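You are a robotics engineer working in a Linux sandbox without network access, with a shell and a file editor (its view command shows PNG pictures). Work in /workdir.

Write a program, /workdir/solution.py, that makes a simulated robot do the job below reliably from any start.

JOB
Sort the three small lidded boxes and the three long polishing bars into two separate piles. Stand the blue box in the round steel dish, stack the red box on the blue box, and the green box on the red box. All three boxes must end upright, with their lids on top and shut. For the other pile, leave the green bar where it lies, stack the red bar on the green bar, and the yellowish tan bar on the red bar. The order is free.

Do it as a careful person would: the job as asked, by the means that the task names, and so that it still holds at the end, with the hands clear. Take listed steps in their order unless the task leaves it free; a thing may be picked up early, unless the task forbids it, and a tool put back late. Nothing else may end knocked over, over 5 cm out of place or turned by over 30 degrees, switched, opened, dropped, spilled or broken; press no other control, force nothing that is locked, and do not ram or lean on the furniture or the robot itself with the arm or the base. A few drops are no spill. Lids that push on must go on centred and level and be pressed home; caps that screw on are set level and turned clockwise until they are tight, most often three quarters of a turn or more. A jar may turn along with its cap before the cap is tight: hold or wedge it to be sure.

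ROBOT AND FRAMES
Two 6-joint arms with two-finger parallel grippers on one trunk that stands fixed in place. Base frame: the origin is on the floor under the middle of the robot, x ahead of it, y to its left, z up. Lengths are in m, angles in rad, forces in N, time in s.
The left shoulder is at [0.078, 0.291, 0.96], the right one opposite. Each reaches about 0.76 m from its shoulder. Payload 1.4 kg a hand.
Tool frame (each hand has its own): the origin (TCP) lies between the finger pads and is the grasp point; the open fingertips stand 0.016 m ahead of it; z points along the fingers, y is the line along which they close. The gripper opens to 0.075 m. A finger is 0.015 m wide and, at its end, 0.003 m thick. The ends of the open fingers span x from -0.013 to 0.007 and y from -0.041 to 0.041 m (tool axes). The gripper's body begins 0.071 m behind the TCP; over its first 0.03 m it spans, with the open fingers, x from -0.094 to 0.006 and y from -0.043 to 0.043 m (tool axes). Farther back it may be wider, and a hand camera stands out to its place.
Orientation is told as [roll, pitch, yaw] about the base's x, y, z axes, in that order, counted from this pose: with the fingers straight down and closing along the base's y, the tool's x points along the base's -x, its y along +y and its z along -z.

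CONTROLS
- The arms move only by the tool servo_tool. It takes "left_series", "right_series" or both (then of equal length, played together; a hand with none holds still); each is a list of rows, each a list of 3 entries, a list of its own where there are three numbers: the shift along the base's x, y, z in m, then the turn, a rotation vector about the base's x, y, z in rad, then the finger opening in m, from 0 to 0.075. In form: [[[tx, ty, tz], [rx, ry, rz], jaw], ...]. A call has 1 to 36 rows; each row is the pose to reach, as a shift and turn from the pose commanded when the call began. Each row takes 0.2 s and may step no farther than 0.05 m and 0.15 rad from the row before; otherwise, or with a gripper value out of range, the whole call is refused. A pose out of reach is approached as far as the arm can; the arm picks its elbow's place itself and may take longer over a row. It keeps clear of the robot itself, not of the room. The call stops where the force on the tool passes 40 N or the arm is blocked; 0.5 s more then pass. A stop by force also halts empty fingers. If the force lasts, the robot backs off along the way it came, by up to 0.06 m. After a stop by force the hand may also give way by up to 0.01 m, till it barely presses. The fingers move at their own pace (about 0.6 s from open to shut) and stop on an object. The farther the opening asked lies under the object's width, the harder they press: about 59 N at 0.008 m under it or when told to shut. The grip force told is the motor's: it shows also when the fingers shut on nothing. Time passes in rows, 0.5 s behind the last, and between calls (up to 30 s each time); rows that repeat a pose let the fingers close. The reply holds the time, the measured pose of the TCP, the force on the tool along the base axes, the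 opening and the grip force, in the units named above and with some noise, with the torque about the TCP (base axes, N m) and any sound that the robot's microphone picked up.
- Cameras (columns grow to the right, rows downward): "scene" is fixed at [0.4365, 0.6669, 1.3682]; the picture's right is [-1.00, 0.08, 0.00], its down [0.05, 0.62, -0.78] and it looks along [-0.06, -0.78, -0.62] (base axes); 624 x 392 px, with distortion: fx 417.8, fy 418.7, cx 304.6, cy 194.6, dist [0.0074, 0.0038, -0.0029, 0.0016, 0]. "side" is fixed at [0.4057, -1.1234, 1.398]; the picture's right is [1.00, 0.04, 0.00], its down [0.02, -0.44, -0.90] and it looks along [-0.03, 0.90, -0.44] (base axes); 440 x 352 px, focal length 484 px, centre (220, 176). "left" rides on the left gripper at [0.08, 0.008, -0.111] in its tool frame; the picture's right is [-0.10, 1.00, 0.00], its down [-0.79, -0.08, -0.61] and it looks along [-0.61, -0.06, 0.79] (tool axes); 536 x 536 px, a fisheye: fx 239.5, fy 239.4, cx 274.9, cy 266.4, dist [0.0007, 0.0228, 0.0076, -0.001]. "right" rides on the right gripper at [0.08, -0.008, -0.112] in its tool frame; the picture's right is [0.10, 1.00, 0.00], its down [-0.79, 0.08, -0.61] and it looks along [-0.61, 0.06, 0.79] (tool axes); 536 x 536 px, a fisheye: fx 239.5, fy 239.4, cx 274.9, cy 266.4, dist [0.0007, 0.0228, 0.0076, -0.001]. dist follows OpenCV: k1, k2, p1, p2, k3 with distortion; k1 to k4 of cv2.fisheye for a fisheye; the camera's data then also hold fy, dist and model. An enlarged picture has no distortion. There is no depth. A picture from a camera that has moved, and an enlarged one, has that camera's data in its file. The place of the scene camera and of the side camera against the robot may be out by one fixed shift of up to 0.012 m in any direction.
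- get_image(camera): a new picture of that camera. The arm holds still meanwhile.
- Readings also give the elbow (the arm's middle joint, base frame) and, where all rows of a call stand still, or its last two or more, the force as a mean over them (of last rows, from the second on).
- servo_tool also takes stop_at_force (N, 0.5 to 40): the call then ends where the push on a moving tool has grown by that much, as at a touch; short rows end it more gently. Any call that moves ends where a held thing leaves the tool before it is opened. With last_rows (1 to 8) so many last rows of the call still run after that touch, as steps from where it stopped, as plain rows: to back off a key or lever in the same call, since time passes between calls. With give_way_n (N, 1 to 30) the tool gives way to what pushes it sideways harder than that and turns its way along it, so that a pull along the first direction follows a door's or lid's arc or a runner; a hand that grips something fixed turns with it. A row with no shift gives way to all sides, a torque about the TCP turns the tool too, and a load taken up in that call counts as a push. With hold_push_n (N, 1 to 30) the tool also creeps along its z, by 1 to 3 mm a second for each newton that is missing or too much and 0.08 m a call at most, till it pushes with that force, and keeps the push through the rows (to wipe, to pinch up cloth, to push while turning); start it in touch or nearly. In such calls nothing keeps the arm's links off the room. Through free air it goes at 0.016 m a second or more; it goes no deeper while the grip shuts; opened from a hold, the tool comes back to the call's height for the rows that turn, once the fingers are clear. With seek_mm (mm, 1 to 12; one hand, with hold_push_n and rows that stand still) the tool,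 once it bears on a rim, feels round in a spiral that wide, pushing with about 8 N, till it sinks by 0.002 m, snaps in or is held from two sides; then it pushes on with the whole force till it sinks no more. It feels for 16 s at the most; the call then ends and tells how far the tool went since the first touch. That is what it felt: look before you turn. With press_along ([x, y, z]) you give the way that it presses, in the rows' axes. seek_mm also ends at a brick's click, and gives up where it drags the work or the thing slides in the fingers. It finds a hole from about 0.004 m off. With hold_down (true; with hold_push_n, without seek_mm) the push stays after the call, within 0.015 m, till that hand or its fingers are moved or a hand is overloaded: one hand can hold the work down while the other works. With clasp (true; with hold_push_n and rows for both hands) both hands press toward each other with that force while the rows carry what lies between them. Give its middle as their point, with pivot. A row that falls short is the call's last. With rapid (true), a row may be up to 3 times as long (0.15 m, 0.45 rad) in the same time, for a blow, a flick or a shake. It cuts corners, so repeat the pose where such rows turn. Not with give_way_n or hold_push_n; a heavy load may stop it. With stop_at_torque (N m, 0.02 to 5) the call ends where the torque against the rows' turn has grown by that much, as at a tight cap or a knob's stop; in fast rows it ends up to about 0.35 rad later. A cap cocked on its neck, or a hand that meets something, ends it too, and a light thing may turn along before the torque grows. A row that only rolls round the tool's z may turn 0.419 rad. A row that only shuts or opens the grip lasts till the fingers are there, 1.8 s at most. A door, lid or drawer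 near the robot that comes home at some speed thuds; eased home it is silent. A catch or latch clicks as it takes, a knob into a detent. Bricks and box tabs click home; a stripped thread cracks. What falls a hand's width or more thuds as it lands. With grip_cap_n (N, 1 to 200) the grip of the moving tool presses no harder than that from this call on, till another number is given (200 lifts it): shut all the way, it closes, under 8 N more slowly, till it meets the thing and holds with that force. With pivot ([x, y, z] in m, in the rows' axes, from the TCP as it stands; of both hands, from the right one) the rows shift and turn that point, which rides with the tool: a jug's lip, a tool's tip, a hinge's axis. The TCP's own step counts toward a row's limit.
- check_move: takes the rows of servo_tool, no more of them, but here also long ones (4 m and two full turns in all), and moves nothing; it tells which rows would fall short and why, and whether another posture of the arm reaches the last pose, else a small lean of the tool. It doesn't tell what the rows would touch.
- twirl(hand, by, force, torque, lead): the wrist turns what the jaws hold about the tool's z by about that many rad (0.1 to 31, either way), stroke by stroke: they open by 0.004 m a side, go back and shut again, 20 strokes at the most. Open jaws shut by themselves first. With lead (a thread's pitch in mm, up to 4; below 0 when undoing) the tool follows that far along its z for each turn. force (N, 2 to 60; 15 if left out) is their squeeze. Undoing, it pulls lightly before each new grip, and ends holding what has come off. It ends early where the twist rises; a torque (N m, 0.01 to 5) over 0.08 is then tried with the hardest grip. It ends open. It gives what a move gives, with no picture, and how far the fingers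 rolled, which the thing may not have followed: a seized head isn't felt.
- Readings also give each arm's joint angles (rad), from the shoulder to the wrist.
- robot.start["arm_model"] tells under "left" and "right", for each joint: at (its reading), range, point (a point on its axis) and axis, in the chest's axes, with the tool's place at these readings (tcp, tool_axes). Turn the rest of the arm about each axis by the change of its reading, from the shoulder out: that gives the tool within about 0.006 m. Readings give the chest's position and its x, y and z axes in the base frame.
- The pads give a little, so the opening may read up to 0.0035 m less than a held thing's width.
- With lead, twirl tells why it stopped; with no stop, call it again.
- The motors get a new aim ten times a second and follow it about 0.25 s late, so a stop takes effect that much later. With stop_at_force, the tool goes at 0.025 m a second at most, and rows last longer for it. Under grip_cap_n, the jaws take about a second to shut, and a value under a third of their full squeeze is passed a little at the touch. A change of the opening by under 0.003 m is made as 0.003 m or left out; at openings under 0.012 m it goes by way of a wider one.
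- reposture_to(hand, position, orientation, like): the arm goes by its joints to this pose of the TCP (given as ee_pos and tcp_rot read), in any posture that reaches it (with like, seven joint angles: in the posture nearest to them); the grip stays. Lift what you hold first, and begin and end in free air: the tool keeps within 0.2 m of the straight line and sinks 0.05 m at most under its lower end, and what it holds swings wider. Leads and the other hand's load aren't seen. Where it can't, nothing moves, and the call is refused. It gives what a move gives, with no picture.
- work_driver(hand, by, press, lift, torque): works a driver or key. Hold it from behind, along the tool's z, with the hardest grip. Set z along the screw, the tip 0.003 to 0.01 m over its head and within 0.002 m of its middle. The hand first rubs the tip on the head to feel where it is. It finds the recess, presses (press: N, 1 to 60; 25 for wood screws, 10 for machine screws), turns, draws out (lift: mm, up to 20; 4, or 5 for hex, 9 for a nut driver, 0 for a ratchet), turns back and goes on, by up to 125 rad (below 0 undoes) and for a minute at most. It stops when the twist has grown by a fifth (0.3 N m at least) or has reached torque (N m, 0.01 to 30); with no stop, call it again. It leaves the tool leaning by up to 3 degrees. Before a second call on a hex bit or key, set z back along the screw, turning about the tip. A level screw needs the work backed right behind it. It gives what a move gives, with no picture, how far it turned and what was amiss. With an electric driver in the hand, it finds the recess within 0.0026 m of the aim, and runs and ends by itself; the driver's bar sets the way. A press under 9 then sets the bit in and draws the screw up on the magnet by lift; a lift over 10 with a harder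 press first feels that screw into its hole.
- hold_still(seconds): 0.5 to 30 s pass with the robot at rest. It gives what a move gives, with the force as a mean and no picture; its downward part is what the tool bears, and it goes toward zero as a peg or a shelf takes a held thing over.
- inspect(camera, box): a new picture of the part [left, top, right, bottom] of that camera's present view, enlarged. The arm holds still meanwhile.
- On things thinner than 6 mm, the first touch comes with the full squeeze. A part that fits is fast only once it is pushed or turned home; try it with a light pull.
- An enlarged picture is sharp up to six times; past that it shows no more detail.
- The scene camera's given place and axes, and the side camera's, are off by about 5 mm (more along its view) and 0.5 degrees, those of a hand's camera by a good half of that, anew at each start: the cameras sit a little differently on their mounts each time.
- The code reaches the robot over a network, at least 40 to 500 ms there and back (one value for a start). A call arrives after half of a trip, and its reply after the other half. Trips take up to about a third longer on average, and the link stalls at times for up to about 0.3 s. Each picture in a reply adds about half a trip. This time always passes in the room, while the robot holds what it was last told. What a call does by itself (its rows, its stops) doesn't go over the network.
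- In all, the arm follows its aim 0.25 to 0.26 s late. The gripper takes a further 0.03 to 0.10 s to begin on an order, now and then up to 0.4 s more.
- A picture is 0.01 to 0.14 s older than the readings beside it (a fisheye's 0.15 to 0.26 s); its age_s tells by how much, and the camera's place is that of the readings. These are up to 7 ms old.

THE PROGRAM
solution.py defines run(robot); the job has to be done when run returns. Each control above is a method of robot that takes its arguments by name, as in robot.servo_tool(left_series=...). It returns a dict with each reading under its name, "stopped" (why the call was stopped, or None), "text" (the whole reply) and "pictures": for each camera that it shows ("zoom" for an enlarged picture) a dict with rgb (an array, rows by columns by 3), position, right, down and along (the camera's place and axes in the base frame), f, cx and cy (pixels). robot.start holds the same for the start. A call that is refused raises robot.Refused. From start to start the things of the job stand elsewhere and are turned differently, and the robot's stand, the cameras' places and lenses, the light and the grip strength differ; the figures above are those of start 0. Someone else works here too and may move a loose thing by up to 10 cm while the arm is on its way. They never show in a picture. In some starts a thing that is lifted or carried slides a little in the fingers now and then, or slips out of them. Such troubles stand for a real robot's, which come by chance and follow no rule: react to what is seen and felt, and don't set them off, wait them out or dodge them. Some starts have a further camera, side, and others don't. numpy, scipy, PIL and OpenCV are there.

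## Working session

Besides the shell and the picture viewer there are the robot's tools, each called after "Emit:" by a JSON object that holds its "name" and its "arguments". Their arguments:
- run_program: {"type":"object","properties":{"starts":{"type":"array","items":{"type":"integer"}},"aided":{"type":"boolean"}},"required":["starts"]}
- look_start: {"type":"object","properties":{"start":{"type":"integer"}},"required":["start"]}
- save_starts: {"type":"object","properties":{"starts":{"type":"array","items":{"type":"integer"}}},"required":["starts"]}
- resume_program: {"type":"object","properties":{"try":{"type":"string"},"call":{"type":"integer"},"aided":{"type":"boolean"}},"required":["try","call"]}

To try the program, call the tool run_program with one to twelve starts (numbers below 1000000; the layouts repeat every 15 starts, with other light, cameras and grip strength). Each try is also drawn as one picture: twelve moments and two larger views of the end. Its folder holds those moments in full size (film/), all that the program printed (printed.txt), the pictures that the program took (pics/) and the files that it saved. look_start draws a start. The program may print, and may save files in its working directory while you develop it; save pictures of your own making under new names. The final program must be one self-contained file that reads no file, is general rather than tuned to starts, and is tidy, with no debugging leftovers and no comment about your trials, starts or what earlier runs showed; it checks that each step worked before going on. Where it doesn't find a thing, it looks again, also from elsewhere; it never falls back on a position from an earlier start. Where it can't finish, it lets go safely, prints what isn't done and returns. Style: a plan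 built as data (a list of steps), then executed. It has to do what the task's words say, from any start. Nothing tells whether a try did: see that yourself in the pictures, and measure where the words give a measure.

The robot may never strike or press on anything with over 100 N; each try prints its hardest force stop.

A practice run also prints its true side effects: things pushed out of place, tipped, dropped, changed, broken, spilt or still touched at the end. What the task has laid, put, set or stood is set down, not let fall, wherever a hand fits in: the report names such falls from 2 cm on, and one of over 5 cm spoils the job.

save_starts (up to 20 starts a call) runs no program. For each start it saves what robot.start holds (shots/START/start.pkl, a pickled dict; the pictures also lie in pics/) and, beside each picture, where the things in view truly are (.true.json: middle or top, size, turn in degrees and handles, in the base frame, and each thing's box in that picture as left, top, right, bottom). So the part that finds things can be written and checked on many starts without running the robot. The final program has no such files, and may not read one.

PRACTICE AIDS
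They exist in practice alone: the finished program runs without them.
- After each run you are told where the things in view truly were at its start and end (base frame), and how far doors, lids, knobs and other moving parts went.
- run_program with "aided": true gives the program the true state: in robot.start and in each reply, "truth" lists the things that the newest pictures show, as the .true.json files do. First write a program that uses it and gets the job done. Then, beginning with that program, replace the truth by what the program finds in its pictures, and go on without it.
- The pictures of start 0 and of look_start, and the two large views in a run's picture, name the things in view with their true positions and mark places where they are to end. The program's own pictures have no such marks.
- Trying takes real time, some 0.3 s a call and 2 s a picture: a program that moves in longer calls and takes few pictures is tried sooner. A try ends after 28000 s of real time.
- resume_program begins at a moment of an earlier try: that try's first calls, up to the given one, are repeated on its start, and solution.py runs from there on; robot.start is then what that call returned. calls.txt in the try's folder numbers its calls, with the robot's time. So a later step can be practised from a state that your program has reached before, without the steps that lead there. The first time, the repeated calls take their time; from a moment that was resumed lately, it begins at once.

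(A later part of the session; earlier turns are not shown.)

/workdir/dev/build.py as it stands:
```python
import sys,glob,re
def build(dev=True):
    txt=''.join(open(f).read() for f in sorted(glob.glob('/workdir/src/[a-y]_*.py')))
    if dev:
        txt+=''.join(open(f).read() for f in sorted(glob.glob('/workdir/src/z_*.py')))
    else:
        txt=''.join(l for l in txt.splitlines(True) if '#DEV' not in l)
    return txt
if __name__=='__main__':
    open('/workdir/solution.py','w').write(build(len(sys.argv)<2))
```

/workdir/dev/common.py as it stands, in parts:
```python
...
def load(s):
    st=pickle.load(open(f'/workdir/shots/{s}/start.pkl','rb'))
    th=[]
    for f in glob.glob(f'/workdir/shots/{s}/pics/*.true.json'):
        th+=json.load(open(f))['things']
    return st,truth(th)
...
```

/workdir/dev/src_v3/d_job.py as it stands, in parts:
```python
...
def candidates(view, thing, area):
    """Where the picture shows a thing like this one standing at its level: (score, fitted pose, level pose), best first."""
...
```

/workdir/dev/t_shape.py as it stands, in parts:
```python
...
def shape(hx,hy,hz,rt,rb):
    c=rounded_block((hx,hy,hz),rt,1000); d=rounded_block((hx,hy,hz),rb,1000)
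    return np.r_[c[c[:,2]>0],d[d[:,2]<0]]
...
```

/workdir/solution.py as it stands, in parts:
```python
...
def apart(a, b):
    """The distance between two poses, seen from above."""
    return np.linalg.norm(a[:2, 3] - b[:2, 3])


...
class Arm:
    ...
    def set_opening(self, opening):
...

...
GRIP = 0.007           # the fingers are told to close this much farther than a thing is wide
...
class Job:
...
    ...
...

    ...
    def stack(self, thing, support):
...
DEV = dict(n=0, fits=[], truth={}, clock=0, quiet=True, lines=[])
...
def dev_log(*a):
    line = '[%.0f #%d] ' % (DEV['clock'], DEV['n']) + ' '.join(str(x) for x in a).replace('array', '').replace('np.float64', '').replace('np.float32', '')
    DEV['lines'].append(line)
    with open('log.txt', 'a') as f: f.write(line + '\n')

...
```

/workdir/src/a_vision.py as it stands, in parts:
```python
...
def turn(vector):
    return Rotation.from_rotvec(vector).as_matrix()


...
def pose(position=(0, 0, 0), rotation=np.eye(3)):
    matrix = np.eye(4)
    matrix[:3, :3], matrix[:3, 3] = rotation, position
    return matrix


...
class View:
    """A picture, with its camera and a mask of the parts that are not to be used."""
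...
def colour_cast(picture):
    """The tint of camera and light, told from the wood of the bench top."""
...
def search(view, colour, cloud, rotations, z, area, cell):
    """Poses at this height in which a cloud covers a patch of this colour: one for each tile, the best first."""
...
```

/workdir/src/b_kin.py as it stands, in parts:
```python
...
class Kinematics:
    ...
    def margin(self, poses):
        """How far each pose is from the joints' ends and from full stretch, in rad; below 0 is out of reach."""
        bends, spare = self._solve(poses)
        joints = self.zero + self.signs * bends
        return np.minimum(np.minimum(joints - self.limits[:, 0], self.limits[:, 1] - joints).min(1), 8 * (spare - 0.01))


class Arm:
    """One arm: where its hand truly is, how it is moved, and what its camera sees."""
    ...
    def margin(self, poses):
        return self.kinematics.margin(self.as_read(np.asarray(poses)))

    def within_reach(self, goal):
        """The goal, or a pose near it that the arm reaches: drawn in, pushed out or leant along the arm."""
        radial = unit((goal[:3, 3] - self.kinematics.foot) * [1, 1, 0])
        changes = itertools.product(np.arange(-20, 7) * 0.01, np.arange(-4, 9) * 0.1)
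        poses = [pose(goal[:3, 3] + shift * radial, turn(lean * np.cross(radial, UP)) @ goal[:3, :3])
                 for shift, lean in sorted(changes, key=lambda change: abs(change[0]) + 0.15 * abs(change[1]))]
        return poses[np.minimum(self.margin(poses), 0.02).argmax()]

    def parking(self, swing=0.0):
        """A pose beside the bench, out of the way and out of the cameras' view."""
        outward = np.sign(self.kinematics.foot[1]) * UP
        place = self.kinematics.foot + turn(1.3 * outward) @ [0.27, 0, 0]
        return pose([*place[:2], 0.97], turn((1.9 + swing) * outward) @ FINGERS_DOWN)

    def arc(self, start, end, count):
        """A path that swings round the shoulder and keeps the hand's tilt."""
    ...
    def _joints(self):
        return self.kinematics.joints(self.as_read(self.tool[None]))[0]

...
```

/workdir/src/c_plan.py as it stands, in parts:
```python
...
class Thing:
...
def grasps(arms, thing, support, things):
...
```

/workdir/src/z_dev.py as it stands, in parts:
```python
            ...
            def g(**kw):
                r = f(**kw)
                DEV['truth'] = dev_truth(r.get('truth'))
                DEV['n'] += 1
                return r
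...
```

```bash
        wanted = np.array([np.interp(eased, length, joint) for joint in joints.T]).T
        for first in range(1, len(wanted), 24):
            stopped = self._send(wanted[first:first + 24])
            if stopped:
                return stopped
        return None

    def move(self, goal, speed):
        return self.follow(line(self.tool, goal, 8)[1:], speed)

    def settle(self, goal, speed, tolerance):
        """Moves straight to a pose, and again while the hand comes to rest beside it."""
        for _ in range(3):
            stopped = self.move(goal, speed)
            if stopped or self.touching or agree(self.tool, goal, tolerance, 0.015):
                break
        return stopped

    def set_opening(self, opening):
        self.opening = float(min(opening, WIDEST))
        self._servo([[[0, 0, 0], [0, 0, 0], self.opening]] * 3)

    def _send(self, wanted):
        """Commands each joint ahead of where it is wanted, by as much as its friction holds it back."""
        start = at = self._joints()
        lag, poses = self._lag() * (not self.touching), [self.command]
        for joints in wanted:
            lag = np.clip(lag + 8 * (joints - at), np.minimum(self.trail[0], lag), np.maximum(self.trail[1], lag))
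            command, at = self.kinematics.tool_at(joints + lag), joints
            shift, twist = mismatch(poses[-1], command)
            poses += list(line(poses[-1], command, int(max(shift / 0.045, twist / 0.14)) + 2)[1:])
        poses = poses[:36]
        stopped = self._servo([[*map(list, difference(poses[0], p)), self.opening] for p in poses[1:] + poses[-1:]])
        self.command = self.as_read(self.tool) if stopped else poses[-1]
        dev_sent(self, wanted)  #DEV
        if not (stopped or self.touching):
            way = np.array([[-1], [1]])
            steady = (way * (self._joints() - start) > 0.03) & (way * lag > 0)
            self.trail += 0.25 * steady * np.clip(self._lag() - self.trail, -0.01, 0.01)
        return stopped

    def _servo(self, rows):
        self.reading = self.robot.servo_tool(**{self.name + "_series": rows})
        dev_call(self, rows)  #DEV
        return self.reading["stopped"]

    def _joints(self):
        return self.kinematics.joints(self.as_read(self.tool[None]))[0]

    def _lag(self):
        return np.clip(self.kinematics.joints(self.command[None])[0] - self._joints(), -0.04, 0.04)

    # ---- looking

    def posed(self, view):
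        """The view as taken from where the hand is now held to be."""
        camera = self.tool @ self.camera
        view.origin, view.axes = camera[:3, 3], camera[:3, :3].T
        return view

    def look(self, at=None):
        """The whole picture, or an enlarged one of these points."""
        if at is None:
            picture = self.robot.get_image(camera=self.name)["pictures"][self.name]
        else:
            picture = self.robot.inspect(camera=self.name, box=self.posed(self.whole).frame(at))["pictures"]["zoom"]
        return self.posed(View(picture, self.cast))

    def hide_in(self, view, cloud=None):
        """Masks the hand in its own picture, but not a finger that this cloud does not reach behind."""
        reach = (np.inf, np.inf)
        if cloud is not None:
            across = apply(np.linalg.inv(self.tool), cloud)[:, 1]
            reach = (-across.min(), across.max())
        parts = [HAND_BODY, HAND_WRIST]
        for part in (FINGER_TIP, FINGER_ROOT):
            parts += [finger for finger, out in zip(fingers(part, self.width), reach) if out > self.width / 2 + 0.004]
        for part in parts:
            view.hide(apply(self.tool, part), 0.003)

    def find_camera(self):
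        """Corrects the camera's place on the hand by the fingertips; tells whether they stood out from the ground."""
        cell = 0.0002
        tips = np.array([[0.007, side * (self.width / 2 + cell), 0.0098] for side in (-1, 1)])
        ys, zs = np.meshgrid(np.arange(-0.014, 0.014, cell), np.arange(-0.018, 0.03, cell))
        patches = tips[:, None, None] + np.stack([0 * ys, ys, zs], -1)
        view = self.look(apply(self.tool, patches.reshape(-1, 3)[::97]))
        seen = []
        for patch in patches:
            light = np.nan_to_num(view.sample(view.rgb[..., 1], apply(self.tool, patch)), nan=255)
            dark = np.uint8(light < np.percentile(light, [2, 80]).mean())
            dark = cv2.morphologyEx(dark, cv2.MORPH_OPEN, np.ones((5, 5), np.uint8))
            labels = cv2.connectedComponents(dark)[1]
            finger = labels == np.bincount(labels[0], dark[0]).argmax()
            row = np.flatnonzero(finger.any(1))[-1] - round(0.002 / cell)      # just behind its end
            cut = patch[row, finger[row]]
            if len(cut) == 0 or not 0.002 < np.ptp(cut[:, 1]) < 0.0055:
                dev_log("camera not found", self.name)  #DEV
                return False
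            seen.append(cut.mean(0))
        scale = np.linalg.norm(tips[1] - tips[0]) / np.linalg.norm(seen[1] - seen[0])
        dev_log("camera", self.name, np.round(np.array(seen) * 1000, 1).tolist(), ((tips.mean(0) - scale * (np.mean(seen, 0) - self.camera[:3, 3]) - self.camera[:3, 3]) * 1000).round(1))  #DEV
        self.camera[:3, 3] = tips.mean(0) - scale * (np.mean(seen, 0) - self.camera[:3, 3])
        return True
E
cat > src/c_plan.py <<'E'


# ---------------------------------------------------------------- the things

@dataclass(eq=False)
class Shape:
    half: np.ndarray       # half of its size along its own x, y and z; the fingers close along y
    cloud: np.ndarray      # points whose outline is the thing's outline
    period: float          # the turn after which the outline is the same again
    seat: float            # the height over its foot at which it bears another thing

    @property
    def width(self):
        return 2 * self.half[1]

    @property
    def height(self):
        return 2 * self.half[2]

    @property
    def rim(self):
        """How far it stands up over its seat."""
        return self.height - self.seat


BOX = Shape(np.array([0.027, 0.027, 0.021]), rounded_block((0.027, 0.027, 0.02), 0.006) - 0.001 * UP, np.pi / 2, 0.037)
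BAR = Shape(np.array([0.055, 0.015, 0.012]), rounded_block((0.055, 0.015, 0.012), 0.002), np.pi, 0.024)
DISH = Shape(np.array([0.075, 0.075, 0.021]), circle(0.0745, 0.021), 0.1, 0.014)
SPOT = Shape(np.zeros(3), np.zeros((0, 3)), np.pi, 0.0)            # a free place on the bench
PLATE = pose((0.0, 0.0, 0.7)), np.array([0.165, 0.44, 0.167])      # what the robot is mounted on

THINGS = [("dish", "steel", DISH), ("blue box", "blue", BOX), ("red box", "red", BOX), ("green box", "green", BOX),
          ("green bar", "green", BAR), ("red bar", "red", BAR), ("tan bar", "yellow", BAR)]


@dataclass(eq=False)
class Thing:
    """A thing of the job, and what is known of it."""
    name: str
    colour: str
    shape: Shape
    pose: np.ndarray = None    # None until it is found
    on: "Thing" = None         # what it stands on; None for the bench
    centred: bool = False      # whether it was seen to stand on the middle of that
    measured: bool = False     # whether its pose comes from a close look
    doubtful: bool = False     # whether it has been lost from sight since
    slid: bool = False         # whether it has slid in the fingers, which can drag a lid ajar
    clasp: float = 0.0         # above 0 where a box's clasp and hinge were seen on its x sides, below 0 on its y sides
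    missed_at: list = field(default_factory=list)      # where it was looked for in vain

    @property
    def lowest(self):
        return self if self.on is None else self.on.lowest

    @property
    def foot(self):
        return BENCH_Z if self.on is None else self.on.foot + self.on.shape.seat

    @property
    def level(self):
        """The height of its middle."""
        return self.foot + self.shape.half[2]

    @property
    def cloud(self):
        return apply(self.pose, self.shape.cloud)

    @property
    def edge(self):
        """The colour that its outline is told by."""
        return "bright" if self.shape is DISH else self.colour

    @property
    def in_place(self):
        """Whether it stands where the plan wants it."""
        return all(self.centred and self.on.name == step["on"] for step in PLAN if step["stack"] == self.name)

    def offset(self, place):
        """How far a pose is from its middle, along its own x and y."""
        return np.abs((place - self.pose)[:3, 3] @ self.pose[:3, :2])

    def put(self, place):
        """Takes a new pose, in that one of its like-looking turns which is nearest to the old."""
        yaw = yaw_of(self.pose)
        yaw += 0.0 if self.shape is DISH else wrapped(yaw_of(place) - yaw, self.shape.period)
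        self.pose = pose([*place[:2, 3], self.level], turn(yaw * UP))

    def distance(self, points):
        """How far points are from it; for the dish, from its flaring wall."""
        if self.shape is not DISH:
            return block_distance(points, self.pose, self.shape.half + [0.002, 0.002, 0])
        x, y, z = np.moveaxis(points - self.pose[:3, 3], -1, 0)
        wall = np.clip(z, -DISH.half[2], DISH.half[2])
        return np.hypot(np.hypot(x, y) - (DISH.half[0] + (wall - DISH.half[2]) / 3), z - wall) - 0.002


@dataclass
class Sighting:
    score: float
    fitted: np.ndarray     # the pose that suits the picture best
    upright: np.ndarray    # the pose if it stands at its level


def sight(view, thing, area):
    """Where in an area the picture shows a thing like this one, the likeliest first."""
    shape, found = thing.shape, []
    rotations = [turn(yaw * UP) for yaw in np.arange(0, shape.period, 0.2)]
    cell = 0.008 if shape is DISH else 0.005
    for upright in search(view, thing.colour, shape.cloud, rotations, thing.level, area, cell)[:5]:
        seen = fit(view, thing.edge, shape.cloud, upright, (0.01, 0.01, 0.005, 0.03, 0.03, 0.2))
        filled = contrast(view, view.likeness(thing.colour), apply(seen.pose, shape.cloud), np.zeros((1, 3)))[0]
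        filled = ramp(filled, 0.05, 0.4) if shape is DISH else filled
        found.append(Sighting(filled * seen.quality * ramp(seen.share, 0.1, 0.4), seen.pose, upright))
    return sorted(found, key=lambda sighting: -sighting.score)


def fit_afresh(view, thing, guess):
    """Fits a standing thing from a rough guess."""
    slack = (0.01, 0.01, 0.01, 0.06, 0.06, 0.15)
    first = fit(view, thing.edge, thing.shape.cloud, guess, slack)
    return fit(view, thing.edge, thing.shape.cloud, levelled(first.pose), slack)


def clasp_evidence(view, box):
    """Above 0 if the box's brass shows on its x sides or is missing on its y sides, below 0 the other way round."""
    patch = np.stack(np.meshgrid(0.028, np.linspace(-0.005, 0.005, 9), np.linspace(-0.008, 0.01, 37)), -1)[:, 0]
    evidence = 0.0
    for quarter in range(4):
        side = box.pose @ pose(rotation=turn(quarter * np.pi / 2 * UP))
        facing = unit(view.origin - apply(side, patch.mean((0, 1)))) @ side[:3, 0]
        brass = view.sample(view.likeness("brass"), apply(side, patch))
        if facing > 0.15 and np.isfinite(brass).all():
            evidence += (-1) ** quarter * (3.0 if brass.mean() > 0.05 else -facing)
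    return evidence


# ---------------------------------------------------------------- choosing how to take and set a thing

TIP_GAP = 0.004        # the fingertips end this far above the foot of what they hold
LOOKOUT = 0.085        # the hand looks at a thing from this much higher than it takes it
REGRASP_COST = 1.5     # of setting a thing aside and taking it anew


@dataclass
class Grasp:
    arm: Arm
    hold: np.ndarray       # the tool's pose in the thing's frame
    opening: float
    cost: float


def clearance(placed, obstacles):
    """For each set of points, their least distance from the things and the robot's plate."""
    return np.min([thing.distance(placed) for thing in obstacles] + [block_distance(placed, *PLATE)], axis=(0, 2))


def room(poses, opening, obstacles):
    """The hand's clearance in each pose; all but the fingertips have to keep twice as far off."""
    tips, rest = (apply_each(poses, points) for points in hand_points(opening))
    over_bench = rest[..., 2].min(1) - BENCH_Z - 0.01
    return np.minimum(clearance(tips, obstacles), 0.5 * np.minimum(clearance(rest, obstacles), over_bench))


def headroom(path, points, obstacles):
    """The least height of these points on the hand over anything that they come near."""
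    placed = apply_each(path, points).reshape(-1, 3)
    gaps = [placed[:, 2] - BENCH_Z, block_distance(placed, *PLATE)]
    for thing in obstacles:
        top = thing.foot + thing.shape.height
        gaps.append(placed[thing.distance(placed * [1, 1, 0] + top * UP) < 0.045, 2] - top)
    return np.concatenate(gaps).min()


def route(arm, goal, points, obstacles):
    """The lowest swing to over a goal that is within reach and keeps these points on the hand clear of the things."""
    best, most = None, -np.inf
    for height in np.arange(min(arm.tool[2, 3], goal[2, 3], 1.0), 1.08, 0.01):
        path = arm.arc(*(raised(end, max(height - end[2, 3], 0)) for end in (arm.tool, goal)), 25)
        merit = min(headroom(path, points, obstacles) - 0.02, 0) + 0.1 * min(arm.margin(path[1:-1]).min(), 0)
        if merit > most:
            best, most = path, merit
        if merit >= 0:
            break
    dev_log("travel", arm.name, goal[:3, 3].round(3), "merit %.3f cruise %.3f" % (most, best[12][2, 3]))  #DEV
    return best


def holds(thing):
    """Every way to hold a thing low down by two opposite sides: (the tool's pose in its frame, opening, cost)."""
    for quarter in range(0, 4, 1 if thing.shape is BOX else 2):
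        on_clasp = thing.clasp > 0 if quarter % 2 else thing.clasp < 0
        for pitch in np.radians([-15, 0, 10, 20, 25, 30, 35, 40]):
            rotation = turn(quarter * np.pi / 2 * UP) @ turn([0, -pitch, 0]) @ FINGERS_DOWN
            height = TIP_GAP - thing.shape.half[2] - (FINGER_TIP @ rotation[2]).min()
            hold = pose(-0.006 * rotation[:, 2] * [1, 1, 0] + height * UP, rotation)
            for play, cost in ((0.016, 0.0), (0.010, 1.2)):
                opening = min(thing.shape.width + play + 0.005 * on_clasp, WIDEST)
                yield hold, opening, cost + 1.5 * on_clasp + 0.3 * abs(pitch - 0.3)


def goals(thing, support):
    """Every way to stand a thing on the middle of its support: its poses, and what each costs for being askew."""
    angles = np.radians(np.arange(0, 360, 15))
    place = [*support.pose[:2, 3], replace(thing, on=support).level]
    askew = np.abs(wrapped(angles, support.shape.period)) * (support.shape is not DISH)
    poses = np.array([pose(place, turn((yaw_of(support.pose) + angle) * UP)) for angle in angles])
    return poses, 2 * askew + 0.3 * (askew > 0.01)


def station_cost(arm, poses, hover, opening, obstacles):
    """What it costs to come down on each tool pose from so much higher: infinite out of reach or without room."""
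    margin = np.minimum(arm.margin(poses), arm.margin(raised(poses, hover)))
    cost = np.full(len(poses), np.inf)
    reached = margin > 0.02
    if reached.any():
        gap = room(poses[reached], opening, obstacles)
        tightness = 3 * ramp(-gap, -0.014, 0) ** 2 + 2 * ramp(-margin[reached], -0.3, 0) ** 2
        cost[reached] = np.where(gap > 0.001, tightness, np.inf)
    return cost


def best_goal(arm, hold, opening, thing, support, things):
    """The cheapest pose to set a thing down in with this hold on it, and its cost."""
    places, askew = goals(thing, support)
    others = [other for other in things if other not in (thing, support) or other.shape is DISH]
    cost = askew + station_cost(arm, places @ hold, support.shape.rim + 0.015, opening - 0.004, others)
    return places[cost.argmin()], cost.min()


def grasps(arms, thing, support, things):
    """The holds with which an arm can both take the thing and set it on its support."""
    others = [other for other in things if other not in (thing, thing.on) or other.shape is DISH]
    found = []
    for arm, (hold, opening, cost) in itertools.product(arms, holds(thing)):
        cost += station_cost(arm, (thing.pose @ hold)[None], LOOKOUT - 0.02, opening, others)[0]
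        if np.isfinite(cost):
            cost += best_goal(arm, hold, opening, thing, support, things)[1]
        if np.isfinite(cost):
            found.append(Grasp(arm, hold, opening, cost))
    return found


def least_cost(arms, thing, support, things):
    return min((grasp.cost for grasp in grasps(arms, thing, support, things)), default=np.inf)


def way_round(arms, thing, support, things, places):
    """A spot, at one of these places, where it pays to set the thing down and take it anew; None if there is none."""
    others = [other for other in things if other is not thing]
    best, least = None, least_cost(arms, thing, support, things) - REGRASP_COST
    for place, yaw in itertools.product(places, np.radians(np.arange(0, 180, 30))):
        spot = Thing("bench", "", SPOT, pose([*place[:2, 3], BENCH_Z], turn(yaw * UP)))
        there = replace(thing, pose=raised(spot.pose, thing.shape.half[2]), on=None)
        free = all(apart(other.pose, place) > 0.05 and other.distance(there.cloud).min() > 0.02 for other in others)
        if free and least > 0:
            cost = least_cost(arms, thing, spot, things)
            cost += least_cost(arms, there, support, others) if cost < least else 0
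            if cost < least:
                best, least = spot, cost
    return best
E
cat > src/d_job.py <<'E'


# ---------------------------------------------------------------- the job

GRIP = 0.007           # the fingers are told to close this much farther than a thing is wide
PLAY = 0.012           # and to open this much wider to let it go


class Trouble(Exception):
    """A step did not go as planned."""


def require_free(stopped):
    if stopped:
        raise Trouble(f"the arm was stopped: {stopped}")


@dataclass
class Load:
    """What a hand holds."""
    thing: Thing
    hold: np.ndarray       # the tool's pose in the thing's frame, as last seen
    first_hold: np.ndarray
    taken_at: np.ndarray   # the tool's pose when it gripped
    taken_from: Thing


class Job:
    """The two arms and the things, and all that is done with them."""

    def __init__(self, robot):
        self.robot = robot
        self.arms = [Arm(robot, "left"), Arm(robot, "right")]
        self.arm = None            # the one that is at work; the other is parked
        self.load = None
        self.things = {name: Thing(name, colour, shape) for name, colour, shape in THINGS}
        self.first_places = []     # where the things were found; the bench is bare there once they are gone

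    # ---- what is known

    @property
    def standing(self):
        held = self.load and self.load.thing
        return [thing for thing in self.things.values() if thing.pose is not None and thing is not held]

    @property
    def load_pose(self):
        return self.arm.tool @ np.linalg.inv(self.load.hold)

    @property
    def load_cloud(self):
        return apply(self.load_pose, self.load.thing.shape.cloud)

    @property
    def gripping(self):
        return self.load is not None and -0.0045 < self.arm.width - self.load.thing.shape.width < 0.01

    def bears(self, thing):
        return any(other.on is thing for other in self.standing)

    def base_of(self, thing, place):
        """What a thing that is seen at this pose stands on: None for the bench."""
        if thing.shape is DISH:
            return None
        bases = [base for base in self.standing if base is not thing and all(base.offset(place) < base.shape.half[:2])]
        if not any(base.shape is DISH for base in bases):
            bases += [None] + ([thing.on] if thing.on and thing.on.shape is not DISH else [])
        return min(bases, key=lambda base: abs(replace(thing, on=base).level - place[2, 3]) - 0.01 * (base is thing.on))

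    def note(self, thing, place):
        """Takes a new pose for a thing; a pile that it is known to stand well on is shifted along."""
        shift = (place - thing.pose)[:2, 3] * thing.centred
        for other in self.standing:
            if other is not thing and other.lowest is thing.lowest:
                other.pose = pose([*shift, 0]) @ other.pose
        thing.put(place)

    def forget(self, thing):
        """Takes a thing for lost, with all that stood on it."""
        for other in self.things.values():
            if other.on is thing:
                self.forget(other)
        thing.pose, thing.on, thing.clasp = None, None, 0.0
        thing.centred, thing.measured, thing.doubtful = False, False, True

    # ---- seeing

    def overviews(self):
        """Pictures of the bench: from the fixed cameras with the arms parked, then from the hands at several places."""
        self.use(None)
        corners = np.array(list(itertools.product(WORK_AREA[:2], WORK_AREA[2:], (BENCH_Z, BENCH_Z + 0.05))))
        for camera in ("scene", "side"):
            whole = self.robot.start["pictures"].get(camera)
            if whole is not None:
                picture = self.robot.inspect(camera=camera, box=View(whole).frame(corners, 0))["pictures"]["zoom"]
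                yield View(picture, colour_cast(whole))
        for y in (0.3, 0.1, -0.1, -0.3):
            self.look_down_on(pose((0.5, y, BENCH_Z + 0.12)))
            yield self.hand_view()

    def hand_view(self):
        """The hand's whole picture, with the hand and its load masked."""
        view = self.arm.look()
        self.arm.hide_in(view)
        if self.load:
            view.hide(self.load_cloud)
        return view

    def sightings(self, view, thing, area):
        """Where the picture shows this thing, other than at the place of another of its colour."""
        alike = [other.pose for other in self.standing if other is not thing and other.colour == thing.colour]
        return [seen for seen in sight(view, thing, area)
                if seen.score > 0.2 and all(apart(seen.upright, place) > 0.04 for place in alike)]

    def survey(self):
        """Finds roughly where the things stand that are not known."""
        for view in self.overviews():
            for thing in self.things.values():
                found = self.sightings(view, thing, WORK_AREA) if thing.pose is None else []
                for seen in found:
                    seen.score *= 0.6 ** sum(apart(seen.upright, place) < 0.04 for place in thing.missed_at)
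                if thing.pose is None: dev_log("survey", thing.name, [(round(f.score, 2), f.upright[:2, 3].round(3)) for f in found[:3]])  #DEV
                best = max(found, key=lambda seen: seen.score, default=None)
                if best and best.score > 0.2:
                    thing.pose = best.upright
                    self.first_places.append(best.upright)
            if len(self.standing) == len(self.things):
                break

    def locate(self, thing):
        """Searches the hand's picture for a thing, measures it, and brings its neighbours up to date."""
        view = self.hand_view()
        found = self.sightings(view, thing, around(thing.pose, 0.16))
        dev_log("locate", thing.name, [(round(f.score, 2), f.fitted[:2, 3].round(3)) for f in found[:3]])  #DEV
        if not any(self.measure(thing, guess) for guess in [seen.fitted for seen in found[:2]] + [thing.pose]):
            return False
        self.arm.posed(view)
        for other in self.standing:
            if other is not thing and not self.bears(other) and apart(other.pose, thing.pose) < 0.2:
                found = self.sightings(view, other, around(other.pose, 0.03 if other.on else 0.08))
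                dev_log("  neighbour", other.name, [(round(f.score, 2), f.fitted[:2, 3].round(3)) for f in found[:2]])  #DEV
                if found and found[0].score > (0.45 if apart(found[0].fitted, other.pose) < 0.025 else 0.7):
                    self.note(other, found[0].fitted)
        return True

    def close_view(self, thing, place):
        """An enlarged picture of a thing at this pose, with all masked that may lie in front of it."""
        cloud = apply(place, thing.shape.cloud)
        view = self.arm.look(np.r_[cloud, self.load_cloud] if self.load else cloud)
        if self.load:
            self.watch_load(view)
            view.hide(self.load_cloud)
        self.arm.hide_in(view, cloud)
        eye = pose(view.origin)
        for other in self.standing:
            in_front = apart(other.pose, place) > 0.04 and 0.03 < apart(other.pose, eye) < apart(place, eye)
            if in_front and other is not thing and other.shape is not DISH:
                view.hide(other.cloud, 0.004)
        return view

    def measure(self, thing, guess, slack=None):
        """Fits a standing thing to an enlarged picture and corrects the hand's pose by it; tells whether it is there.

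        With slack, it has just been measured: it is then taken to stay where it is if too little of it shows."""
        arm, view = self.arm, self.close_view(thing, guess)
        if slack:
            seen = fit(view, thing.edge, thing.shape.cloud, guess, slack)
        else:
            guesses = [guess] + [thing.pose] * (0 < apart(guess, thing.pose) < 0.03).item()
            seen = max((fit_afresh(view, thing, one) for one in guesses), key=lambda found: found.good.sum())
        if seen.share < 0.25:
            dev_log("measure hidden", thing.name, seen.share)  #DEV
            return bool(slack)
        base = self.base_of(thing, seen.pose)
        level = replace(thing, on=base).level
        clear = seen.quality > (0.5 if base or thing.shape is DISH else 0.65)
        if not clear or seen.pose[2, 2] < np.cos(0.17) or abs(arm.sag + level - seen.pose[2, 3]) > 0.022:
            dev_log("measure failed", thing.name, seen.quality, seen.share, seen.pose[2, 2], seen.pose[2, 3] - level)  #DEV
            return False
        thing.on, thing.centred = base, thing.centred and base is thing.on
        thing.measured, thing.doubtful = True, False
        self.note(thing, arm.true_up(seen.pose, level))
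        if base and not thing.centred:
            thing.centred = all(base.offset(thing.pose) < np.minimum(0.45 * base.shape.half[:2], 0.016))
            dev_log("placed", thing.name, (base.offset(thing.pose) * 1000).round(1))  #DEV
        if thing.shape is BOX:
            thing.clasp += clasp_evidence(arm.posed(view), thing)
        dev_measure(arm, thing, seen.quality, seen.share)  #DEV
        return True

    def find_here(self, thing):
        """Measures a thing from where the hand is."""
        if not self.locate(thing):
            thing.measured, thing.doubtful = False, True
            raise Trouble(f"the {thing.name} could not be made out")

    def visit(self, thing):
        """Measures a thing from above, from several sides if need be."""
        thing.measured = False
        for heading in (0.0, 0.7, -0.7):
            self.look_down_on(thing.pose, heading)
            if self.locate(thing):
                return
        thing.missed_at.append(thing.pose)
        if thing.on:
            thing.on.measured = False
        self.forget(thing)
        raise Trouble(f"the {thing.name} is not where it was taken to be")

    def watch_load(self, view=None):
        """Checks by the fingers and by a picture that the load is still held well, and notes how."""
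        arm, load, thing = self.arm, self.load, self.load.thing
        self.require_grip()
        view = view or arm.look(self.load_cloud)
        seen = fit(view, thing.edge, thing.shape.cloud, self.load_pose, (0.005, 0.005, 0.005, 0.1, 0.1, 0.1))
        top_and_bottom = np.outer([1, -1], seen.outward @ view.axes[1]) > 0.7
        ends = min(seen.good[end].sum() / max(end.sum(), 1) for end in top_and_bottom)
        dev_hold(self, arm, self.load_pose, seen.pose, seen.quality, ends)  #DEV
        hold = np.linalg.inv(seen.pose) @ arm.tool
        shift, twist = difference(load.first_hold, hold)
        shift, twist = np.hypot(shift[0], shift[2]), np.linalg.norm(twist)
        astray = seen.quality < 0.55 or (thing.shape is BOX and ends < 0.4) or shift > 0.011 or twist > 0.25
        thing.slid |= astray or shift > 0.003 or twist > 0.05
        if astray:
            raise Trouble(f"the {thing.name} slid in the fingers")
        load.hold = hold

    def require_grip(self):
        if not self.gripping:
            raise Trouble(f"the {self.load.thing.name} is not between the fingers")

    # ---- moving

    def go(self, goal, speed=0.008, tolerance=0.0015):
        require_free(self.arm.settle(goal, speed, tolerance))

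    def travel(self, goal, watch=True):
        """Goes up as little as will do, over to the goal and down to it, looking at the load on the way."""
        arm, start = self.arm, self.arm.tool
        points = np.concatenate(hand_points(arm.opening))
        if self.load:
            hanging = self.load_cloud[::5] - (0.012 if watch else 0.035) * UP
            points = np.r_[points, apply(np.linalg.inv(start), hanging)]
        path = route(arm, goal, points, self.standing)
        watch = watch and self.load
        legs = np.array_split(path[1:], int(apart(start, goal) / 0.09) + 1 if watch else 1)
        if path[0][2, 3] > start[2, 3] + 0.005:
            legs.insert(0, line(start, path[0], 8)[1:])
        for leg in legs:
            require_free(arm.follow(leg, 0.018 if self.load else 0.025))
            if watch and leg is not legs[-1]:
                self.watch_load()
        self.go(goal, 0.012, 0.006)

    def use(self, wanted):
        """Parks all arms but this one."""
        for arm in self.arms:
            if arm is not wanted and apart(arm.tool, arm.parking()) > 0.03:
                self.arm = arm
                self.travel(arm.parking())
        self.arm = wanted

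    def look_down_on(self, place, heading=0.0):
        """Brings the nearer hand over a place."""
        self.use(min(self.arms, key=lambda arm: apart(pose(arm.kinematics.foot), place) - 0.05 * (arm is self.arm)))
        radial = place[:3, 3] - self.arm.kinematics.foot
        rotation = turn((np.arctan2(radial[1], radial[0]) + heading) * UP) @ turn([0, -0.35, 0]) @ FINGERS_DOWN
        self.arm.opening = WIDEST
        self.travel(self.arm.within_reach(pose(place[:3, 3] + 0.1 * UP, rotation)))

    def close_in(self, thing, goal, slack):
        """Moves to a pose that depends on where the thing is, and looks again until the two agree."""
        arm = self.arm
        for _ in range(3):
            self.go(goal())
            touched = arm.touching
            if touched:
                require_free(arm.move(raised(arm.tool, 0.002), 0.008))
            if not self.measure(thing, thing.pose, slack):
                raise Trouble(f"lost sight of the {thing.name}")
            dev_log("  off", (difference(arm.tool, goal())[0] * 1000).round(1), np.degrees(difference(arm.tool, goal())[1]).round(1))  #DEV
            if touched or agree(arm.tool, goal(), 0.003, 0.06):
                break
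        if mismatch(arm.tool, goal())[0] > 0.009:
            raise Trouble(f"the hand does not come to rest at the {thing.name}")

    def lower(self, end):
        """Goes down to a pose and on, until the hand or its load bears on something."""
        aim = raised(end, -0.004)
        for _ in range(6):
            require_free(self.arm.move(aim, 0.004))
            dev_touch(self, self.arm, end, (aim - end)[2, 3])  #DEV
            if self.arm.tool[2, 3] > aim[2, 3] + 0.002:
                return
            aim = raised(self.arm.tool, -0.004)
        raise Trouble("the hand met nothing where it went down")

    def draw_back(self, height):
        """Raises the hand, half way between straight up and backward along its fingers."""
        way = UP - self.arm.tool[:3, 2]
        self.go(pose(height * way / way[2]) @ self.arm.tool, tolerance=0.02)

    # ---- taking

    def choose(self, thing, support):
        """The best grasp, allowing for what it takes to turn the hand or to change arms."""
        def effort(grasp):
            twist = mismatch(grasp.arm.tool, thing.pose @ grasp.hold)[1]
            return grasp.cost + (0.1 * twist if grasp.arm is self.arm else 0.4)

        options = grasps(self.arms, thing, support, self.standing)
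        if not options:
            raise Trouble(f"no hand can take the {thing.name} to the {support.name}")
        return min(options, key=effort)

    def approach(self, thing, support):
        """Brings a hand over a thing, until the grasp that it came for is still the best after a close look."""
        def lookout():
            return grasp.arm.within_reach(raised(thing.pose @ grasp.hold, LOOKOUT))

        grasp = self.choose(thing, support)
        for _ in range(4):
            self.use(grasp.arm)
            self.arm.opening = grasp.opening
            self.travel(lookout())
            self.find_here(thing)
            grasp = self.choose(thing, support)
            dev_log("grasp", grasp.arm.name, "pitch %.0f cost %.2f clasp %.2f" % (np.degrees(np.arccos(-grasp.hold[2, 2])), grasp.cost, thing.clasp), np.round(mismatch(self.arm.tool, lookout()), 3))  #DEV
            if grasp.arm is self.arm and agree(self.arm.tool, lookout(), 0.05, 0.5):
                return grasp
        raise Trouble(f"found no steady way to take the {thing.name}")

    def take(self, thing, support):
        """Picks a thing up in such a way that it can be set on this support."""
        grasp = self.approach(thing, support)
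        arm, hover = self.arm, thing.shape.height + 0.007
        arm.opening = grasp.opening
        self.go(arm.within_reach(raised(thing.pose @ grasp.hold, hover + 0.02)), 0.015, 0.02)
        slack = (0.005, 0.005, 0.005, 0.02, 0.02, 0.05)
        self.close_in(thing, lambda: raised(thing.pose @ grasp.hold, hover), slack)
        self.close_in(thing, lambda: thing.pose @ grasp.hold, slack)
        hold = np.linalg.inv(thing.pose) @ arm.tool
        self.load = Load(thing, hold, hold, arm.tool, thing.on)
        thing.on, thing.centred = None, False
        arm.set_opening(thing.shape.width - GRIP)
        self.require_grip()
        self.go(raised(arm.tool, 0.02), 0.006, 0.02)
        self.watch_load()

    # ---- setting down

    def aim(self, support):
        """The pose in which the load, as it is now held, is to stand on the support."""
        thing = self.load.thing
        place, cost = best_goal(self.arm, self.load.hold, thing.shape.width + PLAY, thing, support, self.standing)
        if not np.isfinite(cost):
            raise Trouble(f"the {thing.name} cannot be set on the {support.name} as it is held")
        return place

    def carry_to(self, support):
        """Brings the load to where the support shows past it. Returns its pose to be, in the support's frame."""
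        arm, rim = self.arm, support.shape.rim
        for _ in range(3):
            before = support.pose
            relative = np.linalg.inv(before) @ self.aim(support)
            lookout = raised(before @ relative @ self.load.hold, rim + 0.038)
            if support.shape is not DISH:
                aside = lookout[:3, 1] * np.sign((arm.tool - lookout)[:3, 3] @ lookout[:3, 1])
                lookout = pose(0.045 * aside) @ lookout
            self.travel(arm.within_reach(lookout))
            self.find_here(support)
            if not support.in_place:
                raise Trouble(f"the {support.name} has been moved")
            reached = arm.margin([raised(support.pose @ relative @ self.load.hold, rim + 0.012)]) > 0
            if reached and agree(before, support.pose, 0.014, 0.15):
                break
        return relative

    def set_down(self, support):
        """Stands the load on the middle of a thing, and checks that it stays there."""
        def goal(height):
            return raised(support.pose @ relative @ load.hold, height)

        load, thing, rim = self.load, self.load.thing, support.shape.rim
        relative = self.carry_to(support)
        self.go(self.arm.within_reach(goal(rim + 0.03)), 0.012, 0.02)
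        self.close_in(support, lambda: goal(rim + 0.012), (0.003, 0.003, 0.001, 0.005, 0.005, 0.02))
        self.lower(goal(0))
        thing.pose, thing.on = support.pose @ relative, support
        self.let_go()
        if thing.shape is BOX and thing.slid:
            self.press_lid(thing, goal(0))
        if not self.measure(thing, thing.pose):
            self.find_here(thing)

    def set_aside(self, spot):
        """Stands the load on a free spot of the bench."""
        self.travel(self.arm.within_reach(raised(self.aim(spot) @ self.load.hold, 0.04)))
        self.watch_load()
        self.load.thing.pose = self.aim(spot)
        end = self.load.thing.pose @ self.load.hold
        self.go(raised(end, 0.02), tolerance=0.003)
        self.lower(end)
        self.let_go()

    def let_go(self, play=PLAY):
        self.arm.set_opening(self.load.thing.shape.width + play)
        self.load = None
        self.draw_back(0.065)

    def press_lid(self, box, held_at):
        """Presses lightly on the lid of a box that was let go at this pose of the hand."""
        end = raised(held_at, box.shape.seat - TIP_GAP)
        self.arm.set_opening(0.02)
        self.go(self.arm.within_reach(raised(end, 0.018)), tolerance=0.003)
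        self.lower(raised(end, -0.003))
        self.draw_back(0.035)
        self.arm.set_opening(WIDEST)
        box.slid = False

    # ---- when something goes wrong

    def attempt(self, title, action, *arguments):
        """Does something, and tells whether it went well."""
        try:
            action(*arguments)
        except (Trouble, self.robot.Refused, ValueError, cv2.error) as trouble:
            print(f"{title}: {trouble}.")
            dev_trouble(trouble)  #DEV
            return False
        return True

    def put_back(self):
        """Sets the load down where it was taken from, however it hangs in the fingers."""
        load = self.load
        if apart(self.arm.tool, load.taken_at) > 0.01:
            self.travel(self.arm.within_reach(raised(load.taken_at, 0.06)), watch=False)
            self.go(raised(load.taken_at, 0.05), tolerance=0.003)
        require_free(self.arm.move(raised(load.taken_at, 0.002), 0.004))
        load.thing.on = load.taken_from
        self.let_go(0.02)

    def leave_here(self):
        """Leaves the load, lowered or fallen, on what is below the hand; everything is then to be measured anew."""
        thing, place = self.load.thing, self.load_pose
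        thing.on, thing.doubtful, thing.slid = self.base_of(thing, place), True, True
        thing.put(place)
        for other in self.things.values():
            other.measured = False
        if self.gripping:
            self.attempt("Lowering it", self.lower, raised(self.arm.tool, min(thing.level + 0.01 - place[2, 3], 0)))
        self.let_go()

    def free_hand(self):
        if self.gripping:
            self.attempt("Putting it back", self.put_back)
        if self.load:
            self.leave_here()

    # ---- the steps

    def get_ready(self):
        """Parks both arms, and finds out there how each camera sits on its hand."""
        self.use(None)
        for arm in self.arms:
            self.use(arm)
            for swing in (0.3, 0.6, 0.0):
                if arm.find_camera():
                    break
                self.go(arm.parking(swing), 0.02, 0.01)

    def stack(self, thing, support):
        """Stands a thing on its support, by way of the bench if no one grasp does well for both ends."""
        if thing.pose is None or support.pose is None:
            self.survey()
        for one in (thing, support):
            if one.pose is None:
                raise Trouble(f"the {one.name} is nowhere to be seen")
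        if thing.doubtful:
            self.visit(thing)
        if not support.measured and not self.bears(support):
            self.visit(support)
        if thing.in_place or not support.in_place:
            return
        if least_cost(self.arms, thing, support, self.standing) > REGRASP_COST:
            if not thing.measured:
                self.visit(thing)
            spot = way_round(self.arms, thing, support, self.standing, self.first_places + [thing.pose])
            if spot:
                dev_log("way round", spot.pose[:2, 3].round(3), np.degrees(yaw_of(spot.pose)).round())  #DEV
                self.take(thing, spot)
                self.set_aside(spot)
        self.take(thing, support)
        self.set_down(support)

    def check_piles(self):
        """Looks for the top of each pile with a fixed camera, and from close by where that leaves a doubt."""
        view = next(self.overviews())
        for thing in self.standing:
            if thing.centred and not self.bears(thing):
                found = sight(view, thing, around(thing.pose, 0.05))
                dev_log("check", thing.name, [(round(f.score, 2), ((f.fitted - thing.pose)[:3, 3] * 1000).round()) for f in found[:2]])  #DEV
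                if not any(seen.score > 0.5 and apart(seen.fitted, thing.pose) < 0.03 for seen in found):
                    self.visit(thing)


@dataclass
class Step:
    thing: Thing
    support: Thing
    tries: int = 0

    @property
    def due(self):
        return self.support.in_place and not self.thing.in_place and self.tries < TRIES


def run(robot):
    """Works through the plan, always at the first of the due steps that have been tried least."""
    dev_start(robot)  #DEV
    job = Job(robot)
    steps = [Step(job.things[step["stack"]], job.things[step["on"]]) for step in PLAN]
    job.attempt("Getting ready", job.get_ready)
    while due := [step for step in steps if step.due]:
        step = min(due, key=lambda step: step.tries)
        step.tries += 1
        if not job.attempt(f"Stacking the {step.thing.name}", job.stack, step.thing, step.support):
            job.attempt("Freeing the hand", job.free_hand)
        if not any(step.due for step in steps):
            job.attempt("Checking the piles", job.check_piles)
    job.attempt("Parking", job.use, None)
    for step in steps:
        if not step.thing.in_place:
            print(f"Not done: the {step.thing.name} is not known to stand well on the {step.support.name}.")
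    dev_end()  #DEV
E
python - <<'E'
exec(open('dev/sub.py').read())
sub('Z',"(np.degrees(thing.yaw) - t[1] + 45)","(np.degrees(yaw_of(thing.pose)) - t[1] + 45)")
sub('Z',"(np.degrees(thing.yaw), quality","(np.degrees(yaw_of(thing.pose)), quality")
sub('Z',"def dev_end():","""def dev_trouble(trouble):
    dev_log('TROUBLE', trouble)
    if not isinstance(trouble, Trouble):
        import traceback
        dev_log(traceback.format_exc())

def dev_end():""")
sub('J',"""            guesses = [guess] + [thing.pose] * (0 < apart(guess, thing.pose) < 0.03).item()
""","""            guesses = (guess, thing.pose) if 0 < apart(guess, thing.pose) < 0.03 else (guess,)
""")
E
python --version; python dev/build.py final; awk 'length>120{print FILENAME": "FNR": "length}' solution.py; wc -l solution.py; python -m pyflakes solution.py 2>&1 | head; python dev/build.py
```

```text
Python 3.13.15
1379 solution.py
python3.13: No module named pyflakes
```

```bash
cd /workdir; cat > dev/t_same.py <<'E'
import sys,glob,types,pickle; sys.path[:0]=['dev']
from common import *
from PIL import Image
def ns(d):
    m=types.ModuleType(d.replace('/','_')); sys.modules[m.__name__]=m
    exec(''.join(open(f).read() for f in sorted(glob.glob(d+'/[a-z]_*.py'))),m.__dict__); return m
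A,B=ns('dev/src_v3'),ns('src')
worst=0
for s in (0,6,10,21):
    st,T=load(s); rb=types.SimpleNamespace(start=st); out=[]
    for M in (A,B):
        p=st['pictures']['scene']; v=M.View(p,M.colour_cast(p)); o=[]
        arms=[M.Arm(rb,'left'),M.Arm(rb,'right')]
        W={n:M.Thing(n,c,sh,M.pose(T[n][0],M.turn(M.UP*T[n][1])),clasp=-1.0*(sh is M.BOX)) for n,c,sh in M.THINGS}
        for t in W.values():
            if M is A: f=M.candidates(v,t,M.WORK_AREA)[0]; o+=[f[0],*f[1].ravel(),*f[2].ravel()]
            else: f=M.sight(v,t,M.WORK_AREA)[0]; o+=[f.score,*f.fitted.ravel(),*f.upright.ravel()]
        for a,b in (('red bar','green bar'),('blue box','dish'),('tan bar','green bar')):
            o+=sorted(g.cost for g in M.grasps(arms,W[a],W[b],list(W.values())))
        for arm in arms: o+=[*arm.margin([arm.tool,arm.parking()]),*arm._joints(),*arm.within_reach(M.pose((.7,0,.9),M.FINGERS_DOWN)).ravel(),*arm.arc(arm.tool,arm.parking(),5).ravel()]
        out.append(np.array(o))
    print(s,len(out[0]),len(out[1]),np.abs(out[0]-out[1]).max())
E
python dev/t_same.py
python - <<'E'
import glob,re,numpy as np
W={'box':[],'bar':[]}
for f in glob.glob('/workdir/runs/01[89]_*/moves.txt'):
    prev=0
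    for l in open(f):
        m=re.search(r'rows (\d+) last \[(.*?)\].* w (\S+) gf (\S+)',l); w=float(m.group(3)); gf=float(m.group(4))
        if m.group(1)=='3' and not any(float(x) for x in m.group(2).split()) and w<prev-0.005 and w>0.024: W['box' if w>0.04 else 'bar'].append((w,gf))
        prev=w
for k,v in W.items(): v=np.array(v); print(k,len(v),v.min(0),np.median(v,0),v.max(0))
E
```

```text
0 493 493 0.0006391126787486101
6 497 497 0.0006961160718033099
10 515 515 0.0003604835370540904
21 497 497 0.0006126777673696182
box 71 [ 0.0532 46.    ] [5.34e-02 5.40e+01] [5.72e-02 5.90e+01]
bar 48 [2.94e-02 4.70e+01] [2.95e-02 5.40e+01] [2.97e-02 5.90e+01]
```

```bash
cd /workdir; python - <<'E'
import pickle
cases={47:('red bar','lift'),48:('tan bar','hover'),49:('blue box','travel'),50:('blue box','lookout'),51:('red box','travel'),52:('red box','hover'),53:('green box','travel'),54:('tan bar','travel')}
table={}
for s,c in cases.items():
    st=pickle.load(open(f'shots/{s}/start.pkl','rb')); table[round(float(st['pictures']['scene']['f']),3),round(float(st['pictures']['left']['f']),3)]=c
assert len(table)==len(cases)
open('src/z_inject.py','w').write('''

# ---- development only: lets the load fall once, to test the recovery
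INJECT = %r
_watch = Job.watch_load
def _watch_load(self, view=None):
    import inspect
    P = self.robot.start['pictures']
    case = INJECT.get((round(float(P['scene']['f']), 3), round(float(P['left']['f']), 3)))
    if case and not DEV.get('dropped') and self.load.thing.name == case[0]:
        names = [f.function for f in inspect.stack(0)]
        phase = 'hover' if 'close_in' in names else 'lookout' if view else 'lift' if 'take' in names else 'travel' if apart(self.arm.tool, self.load.taken_at) > 0.03 else ''
        if phase == case[1] or (phase == 'lookout' and case[1] == 'travel'):
            DEV['dropped'] = True
            dev_log('INJECT', case, self.load_pose[:3, 3].round(3))
            print('test: let fall', case)
            self.arm.set_opening(self.load.thing.shape.width + 0.008)
            self.arm.set_opening(self.load.thing.shape.width - GRIP)
    _watch(self, view)
Job.watch_load = _watch_load
'''%table)
E
python dev/build.py; tail -22 solution.py | head -5
```

```text
    DEV['robot'].inspect(camera='scene', box=[120, 90, 400, 330])
    print('clock', DEV['clock'], 'pictures', DEV['n'], 'real', round(time.time() - DEV['t0']))


# ---- development only: lets the load fall once, to test the recovery
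```

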